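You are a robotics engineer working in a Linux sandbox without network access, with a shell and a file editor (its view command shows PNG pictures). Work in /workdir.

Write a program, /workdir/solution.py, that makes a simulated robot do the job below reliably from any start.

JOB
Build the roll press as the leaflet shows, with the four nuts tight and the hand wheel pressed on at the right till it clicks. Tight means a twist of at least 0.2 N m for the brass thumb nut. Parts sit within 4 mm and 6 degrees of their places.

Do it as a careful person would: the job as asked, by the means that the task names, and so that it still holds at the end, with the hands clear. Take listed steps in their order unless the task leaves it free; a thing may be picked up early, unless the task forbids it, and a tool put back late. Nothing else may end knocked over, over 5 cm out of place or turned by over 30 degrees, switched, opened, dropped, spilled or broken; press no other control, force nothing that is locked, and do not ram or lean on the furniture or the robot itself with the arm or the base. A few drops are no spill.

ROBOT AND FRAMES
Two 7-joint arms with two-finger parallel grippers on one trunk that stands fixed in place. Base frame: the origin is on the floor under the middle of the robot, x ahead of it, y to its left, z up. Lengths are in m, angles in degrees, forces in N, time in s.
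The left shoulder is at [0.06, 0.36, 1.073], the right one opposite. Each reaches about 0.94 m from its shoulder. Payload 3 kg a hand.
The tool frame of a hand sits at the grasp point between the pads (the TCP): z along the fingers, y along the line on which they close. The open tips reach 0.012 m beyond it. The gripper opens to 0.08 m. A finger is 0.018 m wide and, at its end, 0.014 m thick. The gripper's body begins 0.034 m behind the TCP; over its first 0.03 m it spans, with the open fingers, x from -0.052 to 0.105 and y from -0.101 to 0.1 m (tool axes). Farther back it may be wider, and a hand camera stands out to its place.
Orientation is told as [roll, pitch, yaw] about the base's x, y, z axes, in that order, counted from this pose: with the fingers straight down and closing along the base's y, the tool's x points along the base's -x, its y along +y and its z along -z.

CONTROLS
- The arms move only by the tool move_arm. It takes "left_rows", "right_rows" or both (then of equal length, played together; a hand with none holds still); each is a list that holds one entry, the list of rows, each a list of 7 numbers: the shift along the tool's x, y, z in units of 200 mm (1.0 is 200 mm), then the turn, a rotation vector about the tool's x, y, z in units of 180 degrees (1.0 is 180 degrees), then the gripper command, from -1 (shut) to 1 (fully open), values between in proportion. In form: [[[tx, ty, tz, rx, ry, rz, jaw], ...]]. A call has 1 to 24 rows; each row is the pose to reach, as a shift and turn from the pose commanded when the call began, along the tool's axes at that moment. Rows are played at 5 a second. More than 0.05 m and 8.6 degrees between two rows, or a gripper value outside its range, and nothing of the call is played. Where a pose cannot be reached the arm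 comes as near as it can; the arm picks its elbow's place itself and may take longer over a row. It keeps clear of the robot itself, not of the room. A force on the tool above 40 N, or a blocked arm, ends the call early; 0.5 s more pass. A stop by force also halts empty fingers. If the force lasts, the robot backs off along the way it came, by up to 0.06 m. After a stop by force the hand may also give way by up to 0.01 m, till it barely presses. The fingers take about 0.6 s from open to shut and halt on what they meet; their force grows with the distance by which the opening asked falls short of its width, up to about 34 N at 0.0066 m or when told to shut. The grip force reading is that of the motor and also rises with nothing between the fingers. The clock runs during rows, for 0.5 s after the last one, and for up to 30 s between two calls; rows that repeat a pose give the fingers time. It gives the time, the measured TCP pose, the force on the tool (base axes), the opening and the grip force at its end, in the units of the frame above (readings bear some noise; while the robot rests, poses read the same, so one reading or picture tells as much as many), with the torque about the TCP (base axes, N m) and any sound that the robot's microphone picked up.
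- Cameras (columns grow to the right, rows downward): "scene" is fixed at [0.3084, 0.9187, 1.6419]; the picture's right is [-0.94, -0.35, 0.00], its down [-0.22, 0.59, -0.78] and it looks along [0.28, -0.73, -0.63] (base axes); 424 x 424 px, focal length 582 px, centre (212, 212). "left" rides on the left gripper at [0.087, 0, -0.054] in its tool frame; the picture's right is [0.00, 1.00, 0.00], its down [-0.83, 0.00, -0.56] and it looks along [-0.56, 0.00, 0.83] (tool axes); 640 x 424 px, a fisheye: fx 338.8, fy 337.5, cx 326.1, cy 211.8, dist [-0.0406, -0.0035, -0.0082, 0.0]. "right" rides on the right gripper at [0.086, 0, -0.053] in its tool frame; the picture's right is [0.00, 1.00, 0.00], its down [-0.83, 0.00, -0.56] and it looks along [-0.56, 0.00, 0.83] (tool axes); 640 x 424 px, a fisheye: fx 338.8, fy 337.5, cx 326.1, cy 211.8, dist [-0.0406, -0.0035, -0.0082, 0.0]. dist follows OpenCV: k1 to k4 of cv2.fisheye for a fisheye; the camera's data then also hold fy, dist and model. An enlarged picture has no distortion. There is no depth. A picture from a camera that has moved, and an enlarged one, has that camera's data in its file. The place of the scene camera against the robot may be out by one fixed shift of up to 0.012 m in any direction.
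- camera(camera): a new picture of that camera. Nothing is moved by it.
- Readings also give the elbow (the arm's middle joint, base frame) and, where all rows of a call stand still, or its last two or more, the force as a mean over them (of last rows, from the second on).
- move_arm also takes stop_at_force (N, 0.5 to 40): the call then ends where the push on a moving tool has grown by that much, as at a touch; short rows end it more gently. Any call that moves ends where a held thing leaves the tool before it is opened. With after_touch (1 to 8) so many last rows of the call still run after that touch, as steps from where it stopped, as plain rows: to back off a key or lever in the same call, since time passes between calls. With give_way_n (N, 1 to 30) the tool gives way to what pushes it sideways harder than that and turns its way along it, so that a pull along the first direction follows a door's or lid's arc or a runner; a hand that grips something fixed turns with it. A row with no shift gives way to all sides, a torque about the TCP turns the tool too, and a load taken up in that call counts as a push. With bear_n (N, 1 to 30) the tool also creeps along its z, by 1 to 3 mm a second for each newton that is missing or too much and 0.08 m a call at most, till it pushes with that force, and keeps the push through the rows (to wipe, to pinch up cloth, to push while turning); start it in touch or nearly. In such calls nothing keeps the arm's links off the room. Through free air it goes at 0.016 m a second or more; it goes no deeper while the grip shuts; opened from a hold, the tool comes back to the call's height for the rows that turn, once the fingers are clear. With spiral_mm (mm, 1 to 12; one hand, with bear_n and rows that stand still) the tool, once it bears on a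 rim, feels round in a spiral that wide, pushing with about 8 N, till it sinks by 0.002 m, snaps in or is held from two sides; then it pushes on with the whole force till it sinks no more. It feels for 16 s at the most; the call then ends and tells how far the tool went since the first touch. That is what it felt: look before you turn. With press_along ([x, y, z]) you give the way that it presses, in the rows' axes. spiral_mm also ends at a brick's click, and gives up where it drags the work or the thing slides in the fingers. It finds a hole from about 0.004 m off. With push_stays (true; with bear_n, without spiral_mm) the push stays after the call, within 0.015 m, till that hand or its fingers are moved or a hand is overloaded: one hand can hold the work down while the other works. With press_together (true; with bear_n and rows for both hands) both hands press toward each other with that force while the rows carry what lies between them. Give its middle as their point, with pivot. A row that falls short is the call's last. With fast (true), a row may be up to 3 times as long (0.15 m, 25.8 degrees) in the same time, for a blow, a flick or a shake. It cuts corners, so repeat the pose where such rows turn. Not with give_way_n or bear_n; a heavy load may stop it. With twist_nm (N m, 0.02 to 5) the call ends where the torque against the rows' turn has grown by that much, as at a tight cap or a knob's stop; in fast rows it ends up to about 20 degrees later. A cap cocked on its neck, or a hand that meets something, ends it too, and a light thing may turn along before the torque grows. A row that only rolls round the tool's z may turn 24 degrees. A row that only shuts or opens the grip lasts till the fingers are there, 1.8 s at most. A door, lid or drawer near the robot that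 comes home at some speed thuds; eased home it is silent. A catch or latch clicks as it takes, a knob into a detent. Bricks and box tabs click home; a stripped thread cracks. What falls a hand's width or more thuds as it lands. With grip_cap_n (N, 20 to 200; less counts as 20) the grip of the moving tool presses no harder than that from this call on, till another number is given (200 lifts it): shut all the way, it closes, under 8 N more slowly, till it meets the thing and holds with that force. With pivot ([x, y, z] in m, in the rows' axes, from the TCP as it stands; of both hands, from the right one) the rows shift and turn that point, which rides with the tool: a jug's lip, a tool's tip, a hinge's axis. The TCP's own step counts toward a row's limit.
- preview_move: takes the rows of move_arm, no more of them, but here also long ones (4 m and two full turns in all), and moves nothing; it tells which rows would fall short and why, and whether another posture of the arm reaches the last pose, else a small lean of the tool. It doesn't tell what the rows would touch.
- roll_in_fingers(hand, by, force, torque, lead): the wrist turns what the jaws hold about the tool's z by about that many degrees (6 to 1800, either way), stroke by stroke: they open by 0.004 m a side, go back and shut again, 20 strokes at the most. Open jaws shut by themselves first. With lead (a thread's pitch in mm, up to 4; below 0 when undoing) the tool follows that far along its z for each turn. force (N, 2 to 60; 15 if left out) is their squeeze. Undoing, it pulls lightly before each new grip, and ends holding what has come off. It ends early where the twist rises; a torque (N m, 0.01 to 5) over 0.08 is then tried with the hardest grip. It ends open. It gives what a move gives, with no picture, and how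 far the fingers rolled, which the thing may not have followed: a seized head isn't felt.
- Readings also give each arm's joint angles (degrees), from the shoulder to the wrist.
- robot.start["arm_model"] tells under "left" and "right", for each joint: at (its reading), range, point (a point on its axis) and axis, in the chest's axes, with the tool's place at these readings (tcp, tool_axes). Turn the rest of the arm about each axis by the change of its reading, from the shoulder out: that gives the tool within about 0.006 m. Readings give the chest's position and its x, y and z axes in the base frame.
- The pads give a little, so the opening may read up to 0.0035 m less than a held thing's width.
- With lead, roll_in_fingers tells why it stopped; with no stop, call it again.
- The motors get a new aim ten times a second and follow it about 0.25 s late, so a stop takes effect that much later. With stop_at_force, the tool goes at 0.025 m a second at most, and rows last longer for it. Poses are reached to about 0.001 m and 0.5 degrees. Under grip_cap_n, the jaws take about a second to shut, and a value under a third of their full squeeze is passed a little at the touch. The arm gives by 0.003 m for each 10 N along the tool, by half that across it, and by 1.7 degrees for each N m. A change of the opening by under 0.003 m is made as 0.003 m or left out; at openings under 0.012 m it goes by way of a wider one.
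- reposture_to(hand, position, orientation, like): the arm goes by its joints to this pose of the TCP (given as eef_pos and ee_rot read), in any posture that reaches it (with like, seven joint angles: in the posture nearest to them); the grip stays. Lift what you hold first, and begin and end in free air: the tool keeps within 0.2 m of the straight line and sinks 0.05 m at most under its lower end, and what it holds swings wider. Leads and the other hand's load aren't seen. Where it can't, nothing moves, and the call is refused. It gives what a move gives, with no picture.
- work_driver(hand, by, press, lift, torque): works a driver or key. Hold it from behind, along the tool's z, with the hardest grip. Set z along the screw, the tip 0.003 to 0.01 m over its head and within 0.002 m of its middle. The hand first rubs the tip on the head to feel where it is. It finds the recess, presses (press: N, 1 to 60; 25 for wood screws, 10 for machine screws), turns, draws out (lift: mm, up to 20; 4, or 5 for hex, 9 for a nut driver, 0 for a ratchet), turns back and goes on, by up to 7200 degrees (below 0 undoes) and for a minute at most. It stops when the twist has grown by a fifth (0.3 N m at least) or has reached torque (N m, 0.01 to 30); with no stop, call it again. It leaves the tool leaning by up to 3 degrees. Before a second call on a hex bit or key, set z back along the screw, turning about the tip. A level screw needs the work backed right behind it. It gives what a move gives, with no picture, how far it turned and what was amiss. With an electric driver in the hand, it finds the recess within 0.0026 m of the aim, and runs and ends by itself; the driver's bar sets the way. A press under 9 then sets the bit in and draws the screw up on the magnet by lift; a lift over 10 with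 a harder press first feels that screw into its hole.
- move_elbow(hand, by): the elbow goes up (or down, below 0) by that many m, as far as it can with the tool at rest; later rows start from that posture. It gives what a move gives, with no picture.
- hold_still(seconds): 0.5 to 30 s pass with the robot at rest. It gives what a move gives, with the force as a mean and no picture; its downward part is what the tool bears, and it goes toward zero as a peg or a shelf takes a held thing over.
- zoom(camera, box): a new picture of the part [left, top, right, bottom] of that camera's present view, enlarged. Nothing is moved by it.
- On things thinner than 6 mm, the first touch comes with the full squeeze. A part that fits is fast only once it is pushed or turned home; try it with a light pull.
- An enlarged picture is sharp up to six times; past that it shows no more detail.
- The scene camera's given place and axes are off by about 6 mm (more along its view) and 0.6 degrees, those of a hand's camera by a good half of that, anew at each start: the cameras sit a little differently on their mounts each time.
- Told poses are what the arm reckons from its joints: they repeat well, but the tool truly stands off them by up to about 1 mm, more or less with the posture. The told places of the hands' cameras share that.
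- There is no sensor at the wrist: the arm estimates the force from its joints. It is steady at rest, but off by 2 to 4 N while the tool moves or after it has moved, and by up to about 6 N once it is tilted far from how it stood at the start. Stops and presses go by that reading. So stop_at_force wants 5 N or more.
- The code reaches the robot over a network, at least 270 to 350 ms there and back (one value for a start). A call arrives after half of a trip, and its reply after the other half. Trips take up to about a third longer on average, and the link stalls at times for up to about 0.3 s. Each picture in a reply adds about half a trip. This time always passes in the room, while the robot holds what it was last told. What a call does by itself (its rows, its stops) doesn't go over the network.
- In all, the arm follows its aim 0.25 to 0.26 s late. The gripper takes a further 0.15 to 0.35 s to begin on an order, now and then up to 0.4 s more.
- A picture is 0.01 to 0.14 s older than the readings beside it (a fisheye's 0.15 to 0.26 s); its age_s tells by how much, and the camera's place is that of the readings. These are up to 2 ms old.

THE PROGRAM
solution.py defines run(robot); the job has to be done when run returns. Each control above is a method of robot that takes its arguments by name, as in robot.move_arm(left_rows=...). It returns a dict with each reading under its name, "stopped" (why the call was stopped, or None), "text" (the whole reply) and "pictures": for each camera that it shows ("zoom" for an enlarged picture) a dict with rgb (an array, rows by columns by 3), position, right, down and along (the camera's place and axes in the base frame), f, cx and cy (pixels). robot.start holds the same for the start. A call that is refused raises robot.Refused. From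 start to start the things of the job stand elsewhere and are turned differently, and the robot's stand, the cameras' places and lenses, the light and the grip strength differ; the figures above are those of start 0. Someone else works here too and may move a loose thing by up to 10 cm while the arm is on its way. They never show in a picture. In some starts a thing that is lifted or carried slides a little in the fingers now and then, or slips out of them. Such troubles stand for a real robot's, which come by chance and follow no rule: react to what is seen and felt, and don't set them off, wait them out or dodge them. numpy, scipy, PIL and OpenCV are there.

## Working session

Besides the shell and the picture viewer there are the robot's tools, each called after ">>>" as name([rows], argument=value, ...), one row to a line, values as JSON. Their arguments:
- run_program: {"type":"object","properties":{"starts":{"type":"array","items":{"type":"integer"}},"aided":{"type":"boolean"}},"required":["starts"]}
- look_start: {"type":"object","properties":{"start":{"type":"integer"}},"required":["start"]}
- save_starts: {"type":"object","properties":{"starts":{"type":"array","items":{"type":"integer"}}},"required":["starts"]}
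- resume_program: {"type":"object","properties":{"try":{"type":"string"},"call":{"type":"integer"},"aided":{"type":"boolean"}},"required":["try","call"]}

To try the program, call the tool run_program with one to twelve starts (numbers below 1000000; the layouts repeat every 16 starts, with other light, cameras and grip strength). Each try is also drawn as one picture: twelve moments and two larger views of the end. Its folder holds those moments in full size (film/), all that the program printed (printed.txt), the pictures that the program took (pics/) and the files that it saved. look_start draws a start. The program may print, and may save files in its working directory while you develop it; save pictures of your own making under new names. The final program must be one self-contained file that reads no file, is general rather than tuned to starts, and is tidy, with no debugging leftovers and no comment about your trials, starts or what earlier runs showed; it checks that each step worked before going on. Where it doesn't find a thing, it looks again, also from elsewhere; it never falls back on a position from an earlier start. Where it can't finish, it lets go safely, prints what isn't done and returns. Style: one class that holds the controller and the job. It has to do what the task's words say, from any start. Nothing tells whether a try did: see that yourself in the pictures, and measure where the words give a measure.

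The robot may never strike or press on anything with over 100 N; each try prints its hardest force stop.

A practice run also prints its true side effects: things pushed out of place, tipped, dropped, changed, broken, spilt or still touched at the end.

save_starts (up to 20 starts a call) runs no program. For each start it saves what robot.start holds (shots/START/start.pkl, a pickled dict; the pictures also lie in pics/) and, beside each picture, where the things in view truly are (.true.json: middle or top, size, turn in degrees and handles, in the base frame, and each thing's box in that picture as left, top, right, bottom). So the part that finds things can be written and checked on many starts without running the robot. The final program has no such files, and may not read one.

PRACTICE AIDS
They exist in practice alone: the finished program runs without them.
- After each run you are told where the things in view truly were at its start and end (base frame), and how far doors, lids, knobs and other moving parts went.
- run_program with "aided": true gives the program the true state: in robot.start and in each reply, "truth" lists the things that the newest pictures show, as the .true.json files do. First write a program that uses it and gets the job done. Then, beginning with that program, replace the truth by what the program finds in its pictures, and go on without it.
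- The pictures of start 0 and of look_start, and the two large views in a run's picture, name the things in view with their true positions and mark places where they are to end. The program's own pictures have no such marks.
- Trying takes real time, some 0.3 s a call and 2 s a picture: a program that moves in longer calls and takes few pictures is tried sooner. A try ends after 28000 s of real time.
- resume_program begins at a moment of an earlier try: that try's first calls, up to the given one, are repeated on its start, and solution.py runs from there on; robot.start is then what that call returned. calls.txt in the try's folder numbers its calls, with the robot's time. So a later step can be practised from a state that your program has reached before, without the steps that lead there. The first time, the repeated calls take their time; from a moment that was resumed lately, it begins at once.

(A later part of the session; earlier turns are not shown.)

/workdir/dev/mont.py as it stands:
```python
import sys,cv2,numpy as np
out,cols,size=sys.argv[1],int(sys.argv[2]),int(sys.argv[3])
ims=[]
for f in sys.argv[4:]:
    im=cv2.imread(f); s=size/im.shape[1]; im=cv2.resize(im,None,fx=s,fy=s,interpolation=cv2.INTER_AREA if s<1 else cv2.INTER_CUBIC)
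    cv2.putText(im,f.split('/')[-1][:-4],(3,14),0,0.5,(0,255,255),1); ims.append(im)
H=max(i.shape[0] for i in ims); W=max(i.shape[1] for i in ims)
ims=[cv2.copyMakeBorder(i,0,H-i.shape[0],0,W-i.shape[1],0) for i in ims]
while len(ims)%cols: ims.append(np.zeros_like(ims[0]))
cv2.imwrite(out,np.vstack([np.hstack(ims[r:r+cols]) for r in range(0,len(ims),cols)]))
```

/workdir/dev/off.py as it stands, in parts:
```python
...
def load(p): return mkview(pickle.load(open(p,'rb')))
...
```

```bash
cd /workdir; cat dev/off.py; cat dev/lib0.py; cat dev/e1.py
```

```text
import pickle,sys,glob,json
sys.path.insert(0,'/workdir/dev')
from geo import *
np.set_printoptions(suppress=True,precision=3,linewidth=200)
s_,c_=0.5626,0.8267
MOUNT=pose([0.0868,0,-0.0533],np.array([[0,1,0],unit(np.array([-c_,0,-s_])),unit(np.array([-s_,0,c_]))]).T)
def mkview(pc):
    A=np.stack([pc['right'],pc['down'],pc['along']],1); u,_,vt=np.linalg.svd(A)
    lab=cv2.cvtColor(pc['rgb'].astype(np.float32)/255,cv2.COLOR_RGB2Lab)
    return SimpleNamespace(rgb=pc['rgb'],lab=lab,told=pose(pc['position'],u@vt),focal=np.array([pc['f'],pc.get('fy',pc['f'])]),centre=np.array([pc['cx'],pc['cy']])-0.5,dist=pc.get('dist'),pc=pc)
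def load(p): return mkview(pickle.load(open(p,'rb')))
def draw(view,items,scale=1,crop=None):
    im=cv2.resize(view.rgb[:,:,::-1],None,fx=scale,fy=scale,interpolation=cv2.INTER_CUBIC)
    allp=[]
    for thing,frame in items:
        _,px,_=lay_edges(view,thing,frame); allp.append(px)
        for p in px: cv2.circle(im,tuple(np.round(((p+0.5)*scale-0.5)*16).astype(int)),10,(0,255,0),-1,cv2.LINE_AA,4)
    if crop:
        p=np.vstack(allp)*scale; lo=np.maximum(p.min(0)-crop,0).astype(int); hi=(p.max(0)+crop).astype(int); im=im[lo[1]:hi[1],lo[0]:hi[0]]
    return im
def tile(ims,cols,size,out):
    o=[]
    for im in ims:
        s=size/max(im.shape[:2]); im=cv2.resize(im,None,fx=s,fy=s,interpolation=cv2.INTER_AREA if s<1 else cv2.INTER_CUBIC); o.append(im)
    H=max(i.shape[0] for i in o); W=max(i.shape[1] for i in o)
    o=[cv2.copyMakeBorder(i,0,H-i.shape[0],0,W-i.shape[1],0) for i in o]
    while len(o)%cols: o.append(o[0]*0)
    cv2.imwrite(out,np.vstack([np.hstack(o[r:r+cols]) for r in range(0,len(o),cols)]))

from scipy.spatial import cKDTree
def fit_shape(build,g,gs,groups,reaches):
    """groups: list of dict(views, place(v,x), x, spread, cover(v,x))"""
    g=np.array(g,float); g0=g.copy(); gs=np.array(gs,float); free=np.where(gs>0)[0]
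    for reach in reaches:
        m=build(g); ms=[build(g+0.05*np.eye(len(g))[k]) for k in free]
        H=np.diag(1/gs[free]**2); b=(g-g0)[free]/gs[free]**2; back=[]; tot=[]
        for G in groups:
            J=[];Jg=[];r=[];w=[]
            for i,v in enumerate(G['views']):
                F=G['place'](i,v,G['x']); cov=G.get('cover',lambda v,x:())(v,G['x'])
                pts,px,n=lay_edges(v,m,F,cov)
                if len(pts)<8: continue
                per=v.focal[0]*MM/np.median(np.linalg.norm(carry(F,pts),axis=1)); wd=max(reach*per,1.6)
                o,t=find_edges(v,px,n,wd); sc=wd/3
                cols=[]
                for mk in ms:
                    pts2,px2,n2=lay_edges(v,mk,F); d,j=cKDTree(pts2).query(pts)
                    c=((px2[j]-px)*n2[j]).sum(1)*np.sign((n2[j]*n).sum(1))/0.05
                    t=t*(np.abs(c)<4*per)*(np.abs((n2[j]*n).sum(1))>0.9); cols.append(c)
                Jg.append(np.stack(cols,1)/sc)
                J.append(np.stack([((to_pixels(v,carry(G['place'](i,v,G['x']+0.01*e),pts))-px)*n).sum(1)/0.01 for e in np.eye(len(G['x']))],1)/sc)
                r.append(-o/sc); w.append(t/(1+(o/sc)**2)); tot.append(np.mean(t*(np.abs(o)<max(0.5*per,1))))
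            J,Jg,r,w=map(np.concatenate,(J,Jg,r,w)); w=w/4
            sp=np.array(G['spread'],float)
            A=(J.T*w)@J+np.diag(1/sp**2); C=(J.T*w)@Jg; a=(J.T*w)@r+G['x']/sp**2
            Ai=np.linalg.inv(A); H=H+(Jg.T*w)@Jg-C.T@Ai@C; b=b+(Jg.T*w)@r-C.T@Ai@a; back.append((Ai,C,a))
        dg=-np.linalg.solve(H,b); g[free]+=dg
        for G,(Ai,C,a) in zip(groups,back): G['x']=G['x']-Ai@(a+C@dg)
    print('g',g.round(2),'share',np.mean(tot).round(3),'sd',np.sqrt(np.diag(np.linalg.inv(H))).round(2))
    return g
import numpy as np
np.set_printoptions(suppress=True,precision=4,linewidth=200)
import numpy as np, cv2, pickle, time
from scipy.spatial.transform import Rotation as Rot
R0=np.diag([-1.,1.,-1.])
def rpy(r,p,y): return Rot.from_euler('xyz',[r,p,y],degrees=True).as_matrix()@R0
class X:
    def __init__(s,robot):
        s.r=robot; s.last=robot.start; s.cmd={}; s.jaw={}; s.n=0
        for h in ('left','right'):
            s.cmd[h]=s.pose(h); s.jaw[h]=1.0
    def pose(s,h):
        return np.array(s.last[h+'_eef_pos']), rpy(*s.last[h+'_ee_rot'])
    def rows(s,h,poses,jaw):
        p0,Ra=s.cmd[h]
        return [[*(Ra.T@(p-p0)/0.2),*(Rot.from_matrix(Ra.T@R).as_rotvec()/np.pi),jaw] for p,R in poses]
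    def move(s,h,p,R=None,jaw=None,step=0.045,astep=8,hold=0,**kw):
        p=np.array(p,float); p0,Ra=s.cmd[h]
        if R is None: R=Ra
        if jaw is not None: s.jaw[h]=jaw
        rv=Rot.from_matrix(Ra.T@R).as_rotvec()
        n=int(max(1,np.ceil(np.linalg.norm(p-p0)/step),np.ceil(np.degrees(np.linalg.norm(rv))/astep)))
        poses=[(p0+(p-p0)*i/n,Ra@Rot.from_rotvec(rv*i/n).as_matrix()) for i in range(1,n+1)]+[(p,R)]*hold
        while poses:
            ch,poses=poses[:24],poses[24:]
            rows=[[float(v) for v in r] for r in s.rows(h,ch,s.jaw[h])]
            s.last=s.r.move_arm(**{h+'_rows':[rows]},**kw)
            s.cmd[h]=ch[-1]
            if s.last['stopped']:
                print('STOP',s.last['stopped']); s.cmd[h]=s.pose(h); break
            if np.linalg.norm(s.pose(h)[0]-s.cmd[h][0])>0.003 and not kw:
                print('SHORT',s.last['text'][:300].split('left_eef')[0], s.pose(h)[0]-s.cmd[h][0]); s.cmd[h]=s.pose(h); break
        return s.last
    def info(s,h,tag=''):
        L=s.last; p,R=s.pose(h)
        print(tag,h,'t',L['t'],'p',p,'rot',L[h+'_ee_rot'],'err',np.round((p-s.cmd[h][0])*1000,1),np.round(np.degrees(Rot.from_matrix(R@s.cmd[h][1].T).as_rotvec()),2),'F',L[h+'_contact_force'],'T',L[h+'_wrist_torque'],'w',L[h+'_grip_width'],L[h+'_grasp_force'],'q',L[h+'_joint angles'])
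    def pic(s,h,name,box=None):
        r=s.r.camera(camera=h) if box is None else s.r.zoom(camera=h,box=[int(b) for b in box])
        pc=r['pictures'][h if box is None else 'zoom']
        pc=dict(pc); pc['readings']={k:v for k,v in s.last.items() if k not in('pictures','text')}; pc['truth']=r.get('truth')
        cv2.imwrite(name+'.png',pc['rgb'][:,:,::-1]); pickle.dump(pc,open(name+'.pkl','wb'))
        return pc
    def look(s,h,target,dist,yaw=0,el=90):
        # camera axis at elevation el, pointing at target
        R=rpy(0,90-34.25-el if False else (el-55.75),yaw)
        along=R@np.array([-0.5627,0,0.8266])
        c=np.array(target)-dist*along
        return s.move(h,c-R@np.array([0.087,0,-0.054]),R,hold=1)
def proj(pc,P):
    d=np.array(P)-pc['position']; x,y,z=d@pc['right'],d@pc['down'],d@pc['along']
    if pc.get('model')=='fisheye':
        r=np.hypot(x,y); th=np.arctan2(r,z); k=pc['dist']; td=th*(1+k[0]*th**2+k[1]*th**4+k[2]*th**6+k[3]*th**8)
        return np.array([pc['cx']+pc['f']*td*x/(r+1e-12),pc['cy']+pc['fy']*td*y/(r+1e-12)])
    return np.array([pc['cx']+pc['f']*x/z,pc['cy']+pc['f']*y/z])
def projN(pc,P):
    d=P-pc['position']; x,y,z=d@pc['right'],d@pc['down'],d@pc['along']
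    r=np.hypot(x,y); th=np.arctan2(r,z); k=pc['dist']; td=th*(1+k[0]*th**2+k[1]*th**4+k[2]*th**6+k[3]*th**8)
    return np.stack([pc['cx']+pc['f']*td*x/(r+1e-12),pc['cy']+pc['fy']*td*y/(r+1e-12)],-1)
def margin(h,p,R):
    S=np.array([0.06,0.36 if h=='left' else -0.36,1.073]); d=p-0.207*R[:,2]-S
    a=d@R[:,2]; return 0.7193-np.hypot(a,np.sqrt(d@d-a*a)-0.088),S
def run(robot):
    t0=time.time()
    x=X(robot)
    def go(h,p,R):
        p=np.array(p,float)
        while True:
            m,S=margin(h,p,R)
            if m>0.015: break
            d=(S-p)*[1,1,0]; p+=0.004*d/np.linalg.norm(d)
        x.move(h,p,R); x.info(h)
    sg={'left':1,'right':-1}
    for h in sg:
        go(h,[0.62,0.1+sg[h]*0.33,1.07],rpy(0,8,0)); x.pic(h,h+'_s0')
    go('right',[0.45,-0.45,1.07],rpy(0,0,0))
    go('left',[0.62,0.13,1.07],rpy(0,8,0)); pc=x.pic('left','left_s1')
    xs=np.arange(0.93,0.6,-0.0025); ys=np.arange(0.45,-0.3,-0.0025)
    P=np.stack([*np.meshgrid(xs,ys,indexing='ij'),np.full((len(xs),len(ys)),0.78)],-1)
    uv=projN(pc,P).astype(np.float32); im=cv2.remap(pc['rgb'],uv[...,0],uv[...,1],1).astype(int)
    m=(im[...,2]>1.6*im[...,0]+10); B=np.median(P[m],0); B[0]=0.78; print('B',B)
    for h in sg:
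        s=sg[h]
        if h=='right':
            go(h,[0.62,B[1]-0.13,1.07],rpy(0,8,0)); x.pic(h,h+'_s1')
        for i,(d,R) in enumerate([((-0.04,s*0.03,0.19),rpy(0,0,0)),((-0.01,s*0.07,0.2),rpy(0,0,-s*90)),((-0.06,-s*0.03,0.2),rpy(0,0,s*55)),((-0.13,0,0.17),rpy(0,-22,0))]):
            go(h,B+d,R); pc=x.pic(h,f'{h}_c{i}')
            C=np.array([B+[a,b,c] for a,b,c in [(-.065,-.09,-.04),(-.065,.09,-.04),(.065,-.09,0),(.065,.09,0),(.035,.06,.14),(.035,-.06,.14),(-.035,.06,.14),(-.035,-.06,.14)]])
            uv=projN(pc,C); lo=np.clip(uv.min(0)-8,0,None); hi=np.minimum(uv.max(0)+8,[640,424])
            z=x.pic(h,f'{h}_c{i}z',[*lo,*hi]); print(lo,hi,z['rgb'].shape,z['f'],z['cx'],z['cy'],z['along'],pc['along'])
            if i==0: z=x.pic(h,f'{h}_fz',[110,290,540,424]); print(z['rgb'].shape,z['f'])
        go(h,[0.45,s*0.45,1.07],rpy(0,0,0))
    r=robot.preview_move(left_rows=[[[-2,0,0,0,0,0,1],[-3,0,0,0,0,0,1]]]); print(r)
    r=robot.preview_move(left_rows=[[[-0.2,0,0,0,0,0,1]]]); print(r)
    print('real',time.time()-t0)
```

View /workdir/start0/pics/000_scene.png

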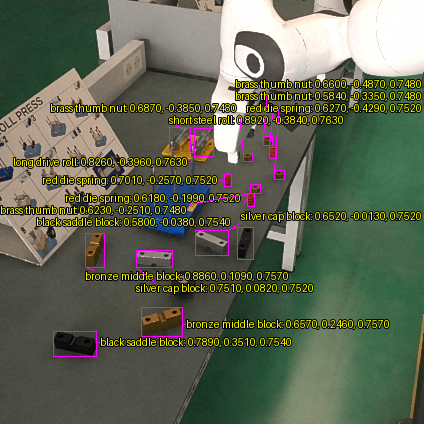

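```bash
cd /workdir; python3 dev/mont.py v/m.png 2 640 runs/005_start0/left_s0.png runs/005_start0/left_s1.png runs/005_start0/right_s1.png runs/005_start0/right_s0.png; python3 - <<'E'
import json,glob
for s in range(16):
    d={}
    for f in glob.glob(f'shots/{s}/pics/*.true.json'):
        j=json.load(open(f))
        L=j if isinstance(j,list) else j.get('things',j)
        for t in L:
            p=t.get('middle') or t.get('top')
            d[(t['name'],round(p[0],3),round(p[1],3))]=t
    if s==0: print(list(d.values())[0])
    out={}
    for (n,x,y),t in sorted(d.items()):
        out.setdefault(n.split()[1][:3] if n.split()[0] not in('short','long') else n[:2],[]).append(f'{x:.2f},{y:.2f}')
    print(s,' | '.join(k+' '+' '.join(v) for k,v in out.items()))
E
```

```text
Traceback (most recent call last):
  File "<stdin>", line 9, in <module>
TypeError: 'NoneType' object is not subscriptable
```

View /workdir/v/m.png

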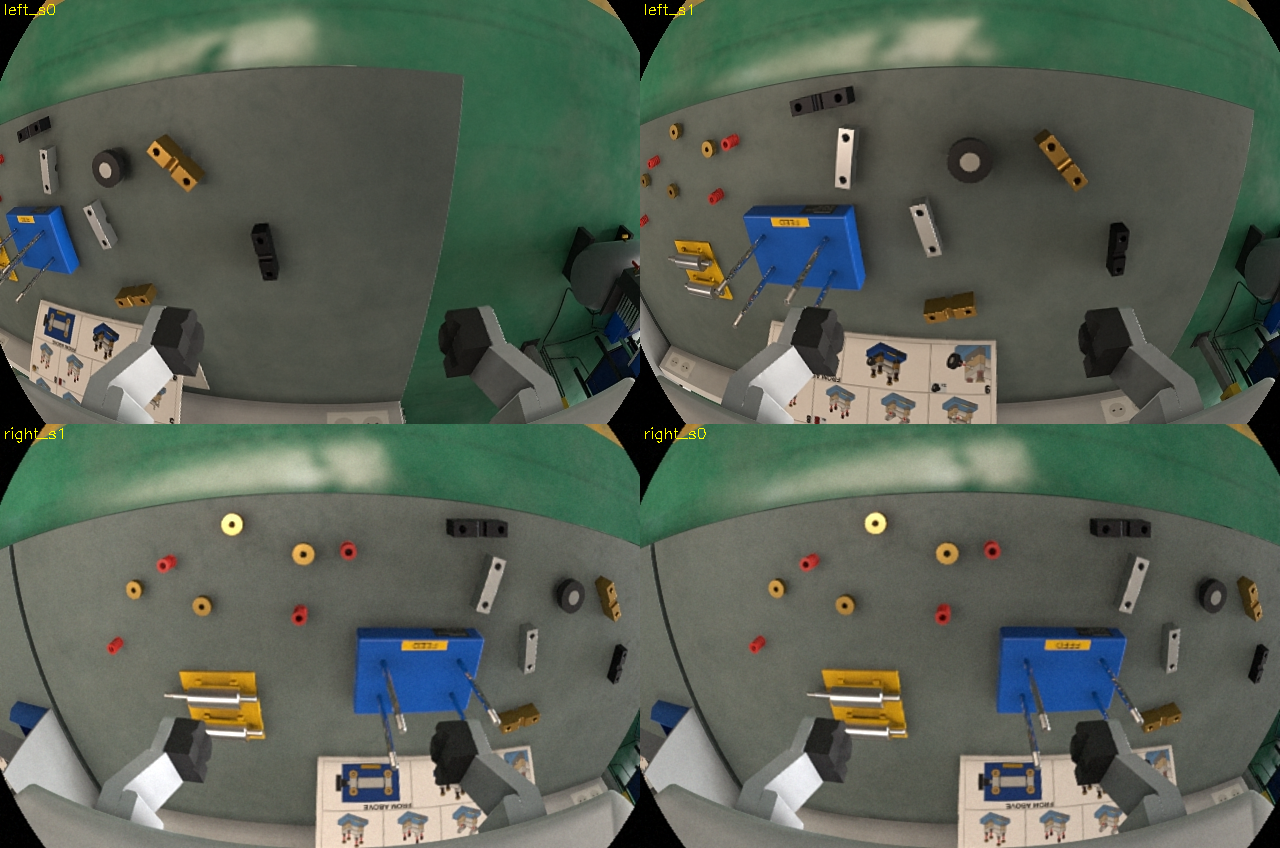

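```bash
cd /workdir; ls shots/0/pics; head -c 500 shots/0/pics/000_scene.true.json; echo; ls runs/005_start0 | head -50 | tr '\n' ' '; python3 - <<'E'
import pickle
p=pickle.load(open('runs/005_start0/left_s0.pkl','rb')); print(p.keys()); print(str(p['truth'])[:600])
E
```

```text
000_left.json
000_left.png
000_left.true.json
000_right.json
000_right.png
000_right.true.json
000_scene.json
000_scene.png
000_scene.true.json
{"time_s": 0.0, "things": [{"name": "black saddle block", "centre": [0.58, -0.038, 0.754], "size": [0.02, 0.076, 0.028], "yaw": -174.0, "tilt": 0, "foot_top_z": [0.74, 0.768], "box": [237, 227, 253, 259]}, {"name": "black saddle block", "centre": [0.789, 0.351, 0.754], "size": [0.02, 0.076, 0.028], "yaw": 97.0, "tilt": 0, "foot_top_z": [0.74, 0.768], "box": [53, 331, 96, 356]}, {"name": "bronze middle block", "centre": [0.886, 0.109, 0.757], "size": [0.02, 0.076, 0.035], "yaw": -166.0, "tilt": 0
calls.txt film film.png left_c0.pkl left_c0.png left_c0z.pkl left_c0z.png left_c1.pkl left_c1.png left_c1z.pkl left_c1z.png left_c2.pkl left_c2.png left_c2z.pkl left_c2z.png left_c3.pkl left_c3.png left_c3z.pkl left_c3z.png left_fz.pkl left_fz.png left_s0.pkl left_s0.png left_s1.pkl left_s1.png pics printed.txt right_c0.pkl right_c0.png right_c0z.pkl right_c0z.png right_c1.pkl right_c1.png right_c1z.pkl right_c1z.png right_c2.pkl right_c2.png right_c2z.pkl right_c2z.png right_c3.pkl right_c3.png right_c3z.pkl right_c3z.png right_fz.pkl right_fz.png right_s0.pkl right_s0.png right_s1.pkl right_s1.png solution.py dict_keys(['position', 'right', 'down', 'along', 'f', 'cx', 'cy', 'fy', 'dist', 'model', 'age_s', 'rgb', 'readings', 'truth'])
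[{'name': 'black saddle block', 'centre': [0.58, -0.038, 0.754], 'size': [0.02, 0.076, 0.028], 'yaw': -174.0, 'tilt': 0, 'foot_top_z': [0.74, 0.768]}, {'name': 'black saddle block', 'centre': [0.789, 0.351, 0.754], 'size': [0.02, 0.076, 0.028], 'yaw': 97.0, 'tilt': 0, 'foot_top_z': [0.74, 0.768]}, {'name': 'bronze middle block', 'centre': [0.886, 0.109, 0.757], 'size': [0.02, 0.076, 0.035], 'yaw': -166.0, 'tilt': 0, 'foot_top_z': [0.74, 0.775]}, {'name': 'bronze middle block', 'centre': [0.657, 0.246, 0.757], 'size': [0.02, 0.076, 0.035], 'yaw': -48.0, 'tilt': 0, 'foot_top_z': [0.74, 0.775]}, 
```

```bash
cd /workdir; cat > dev/lay.py <<'E'
import json,glob
KIND={'black saddle block':'saddle','bronze middle block':'middle','silver cap block':'cap','red die spring':'spring','brass thumb nut':'nut','short steel roll':'short','long drive roll':'long'}
def layout(s):
    d={}
    for f in glob.glob(f'/workdir/shots/{s}/pics/*.true.json'):
        for t in json.load(open(f))['things']:
            d[(KIND.get(t['name'],t['name']),*t['centre'])]=t
    return [(k[0],t['centre'],t.get('yaw',0)) for k,t in sorted(d.items())]
if __name__=='__main__':
  for s in range(16):
    out={}
    for k,c,y in layout(s): out.setdefault(k[:3],[]).append(f'{c[0]:.2f},{c[1]:.2f}'+(f'@{y:.0f}' if k in('long',) else ''))
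    print(s,'|'.join(k+' '+' '.join(v) for k,v in out.items()).replace('0.','.'))
E
python3 dev/lay.py; cat runs/005_start0/calls.txt | head -12 | cut -c1-150
```

```text
0 cap .65,-.01 .75,.08|lon .83,-.40@-179|mid .66,.25 .89,.11|nut .58,-.34 .62,-.25 .66,-.49 .69,-.39|sad .58,-.04 .79,.35|sho .89,-.38|spr .62,-.20 .63,-.43 .70,-.26 .75,-.55
1 cap .73,.41 .90,.16|lon .70,-.20@170|mid .63,.38 .75,.28|nut .59,-.34 .59,-.14 .60,-.04 .84,-.07|sad .65,.50 .66,.06|sho .77,-.20|spr .65,-.02 .75,-.42 .75,-.08 .79,-.32
2 cap .66,-.06 .84,.20|lon .84,-.36@-173|mid .61,.37 .71,.29|nut .60,-.24 .63,-.40 .66,-.29 .74,-.42|sad .73,.06 .76,.26|sho .91,-.34|spr .61,-.45 .66,.01 .70,-.22 .70,-.59
3 cap .72,.49 .89,.13|lon .84,-.27@-171|mid .65,.04 .84,.28|nut .62,-.32 .66,-.14 .71,-.33 .79,-.41|sad .64,.52 .69,.34|sho .91,-.25|spr .58,-.20 .61,-.40 .62,-.14 .76,-.14
4 cap .58,.33 .76,.16|lon .80,-.41@173|mid .61,-.15 .89,.34|nut .60,-.30 .61,-.38 .71,-.41 .80,-.31|sad .66,.31 .86,.05|sho .87,-.41|spr .63,-.02 .68,-.16 .72,-.27 .76,-.24
5 cap .61,-.00 .64,.31|lon .75,-.24@-162|mid .76,.30 .86,.39|nut .58,-.34 .60,-.06 .66,-.33 .68,-.39|sad .76,.49 .83,.24|sho .81,-.21|spr .63,-.15 .69,.09 .75,-.37 .80,-.48
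6 cap .61,.38 .75,.31|lon .79,-.32@-174|mid .74,.50 .84,.29|nut .60,-.40 .63,-.16 .66,-.33 .71,-.22|sad .82,.20 .89,.15|sho .86,-.30|spr .58,-.03 .68,-.09 .72,-.43 .81,-.12
7 cap .63,.67 .67,.26|lon .80,-.12@-144|mid .63,.48 .85,.43|nut .59,-.12 .60,-.28 .60,-.02 .69,-.01|sad .70,.66 .72,.45|sho .84,-.08|spr .65,.11 .69,.07 .71,-.24 .73,.03
8 cap .63,.16 .83,.28|lon .73,-.22@177|mid .73,-.02 .86,.45|nut .58,-.24 .61,-.14 .64,-.03 .66,-.24|sad .63,.37 .69,.29|sho .80,-.21|spr .66,-.14 .69,-.07 .77,-.09 .86,-.04
9 cap .68,.45 .87,.16|lon .74,-.25@168|mid .71,.31 .81,.38|nut .65,-.31 .65,-.23 .65,-.42 .68,.02|sad .64,.23 .76,.18|sho .80,-.25|spr .59,-.15 .60,-.01 .61,-.08 .74,-.38
10 cap .73,.23 .85,.18|lon .74,-.29@172|mid .80,.38 .94,.37|nut .58,-.06 .59,-.43 .60,-.25 .61,-.36|sad .68,.32 .90,.26|sho .81,-.29|spr .61,-.15 .63,.02 .66,-.45 .68,-.06
11 cap .75,.37 .76,.24|lon .74,-.38@-175|mid .62,.37 .88,.22|nut .60,-.37 .62,-.32 .69,-.54 .70,-.24|sad .75,.11 .86,.05|sho .81,-.37|spr .61,-.26 .62,-.08 .87,-.18 .88,-.28
12 cap .81,.52 .84,.40|lon .73,-.24@-162|mid .76,.26 .88,.28|nut .61,-.17 .62,-.27 .64,.10 .66,-.07|sad .64,.32 .67,.45|sho .79,-.21|spr .60,.01 .60,-.06 .67,-.40 .77,-.10
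13 cap .65,.46 .82,.43|lon .84,-.28@-166|mid .62,.28 .75,.20|nut .61,.01 .63,-.37 .66,-.31 .74,-.23|sad .69,.28 .83,.25|sho .91,-.26|spr .58,-.14 .63,-.09 .64,-.20 .66,-.03
14 cap .63,-.05 .70,.07|lon .75,-.42@-178|mid .59,.38 .70,.26|nut .67,-.37 .69,-.53 .71,-.25 .78,-.53|sad .77,.42 .81,.31|sho .82,-.40|spr .64,-.12 .76,-.28 .84,-.53 .92,-.27
15 cap .58,.35 .86,.17|lon .84,-.28@176|mid .69,.38 .79,.37|nut .65,-.22 .66,-.27 .71,-.26 .77,-.29|sad .62,.48 .81,.29|sho .91,-.27|spr .60,-.29 .62,-.11 .73,.12 .85,-.12
1 2.7 s move_arm
2 3.0 s camera
3 5.1 s move_arm
4 5.5 s camera
5 8.0 s move_arm
6 10.2 s move_arm
7 10.6 s camera
8 12.8 s move_arm
9 13.1 s camera
10 13.7 s zoom
11 14.3 s zoom
12 17.8 s move_arm
```

```bash
cd /workdir; python3 - <<'E'
import pickle,numpy as np
for s in (0,1,5,7,10):
    d=pickle.load(open(f'shots/{s}/start.pkl','rb'))
    print(s,d['chest position'],np.round(d['left_eef_pos'],2),d['left_ee_rot'],np.round(d['right_eef_pos'],2),d['right_ee_rot'])
print([k for k in d if k not in('pictures',)])
m=d['arm_model']['left']; print(type(m), m.keys() if hasattr(m,'keys') else '')
print(str(m)[:1500])
E
python3 dev/mont.py v/m.png 4 400 runs/003_start12/{sad,mid,cap,wheel,roll,spr,nut}0z.png runs/003_start12/nut1z.png
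```

```text
0 [0.0001, -0.0, 1.073] [0.58 0.01 1.05] [0.0, 0.0, 0.0] [ 0.5  -0.38  1.05] [0.0, 0.0, -0.1]
1 [-0.0001, 0.0, 1.073] [0.5  0.18 1.03] [0.0, 0.0, 0.0] [ 0.59 -0.35  1.09] [0.0, 0.0, 0.0]
5 [-0.0001, 0.0001, 1.0729] [0.6  0.18 1.1 ] [0.0, 0.0, 0.0] [ 0.5  -0.29  1.04] [0.0, 0.1, -0.1]
7 [0.0001, -0.0002, 1.0729] [0.49 0.28 1.06] [0.0, 0.0, -0.1] [ 0.55 -0.14  1.07] [0.0, 0.0, 0.0]
10 [0.0, 0.0002, 1.0729] [0.62 0.18 1.01] [0.0, 0.1, 0.1] [ 0.6  -0.25  1.08] [0.0, 0.0, 0.0]
['stopped', 'text', 't', 'left_eef_pos', 'left_ee_rot', 'left_contact_force', 'left_wrist_torque', 'left_grip_width', 'left_grasp_force', 'left_joint angles', 'left_elbow', 'right_eef_pos', 'right_ee_rot', 'right_contact_force', 'right_wrist_torque', 'right_grip_width', 'right_grasp_force', 'right_joint angles', 'right_elbow', 'chest position', 'chest axes', 'arm_model']
<class 'dict'> dict_keys(['at', 'range', 'point', 'axis', 'slides', 'tcp', 'tool_axes'])
{'at': [11.64, 11.38, 6.35, 113.65, -1.44, 55.13, 18.78], 'range': [[-164.0, 164.0], [-99.0, 99.0], [-164.0, 164.0], [6.0, 174.0], [-164.0, 164.0], [-33.0, 179.0], [-209.0, 119.0]], 'point': [[0.06, 0.36, 0.0], [0.06, 0.36, 0.0], [0.1211, 0.3474, 0.3098], [0.198, 0.3223, 0.2936], [0.5415, 0.208, 0.1412], [0.5415, 0.208, 0.1412], [0.6246, 0.1798, 0.0341]], 'axis': [[0.0, 0.0, -1.0], [0.2018, 0.9794, 0.0], [-0.1933, 0.0398, -0.9803], [0.3067, 0.9516, -0.0218], [-0.7762, 0.2633, 0.5729], [0.3205, 0.9473, -0.0012], [0.0018, 0.0006, 1.0]], 'slides': [False, False, False, False, False, False, False], 'tcp': [0.6245, 0.1797, -0.0659], 'tool_axes': [[-1.0, -0.0015, 0.0018], [-0.0015, 1.0, -0.0006], [-0.0018, -0.0006, -1.0]]}
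```

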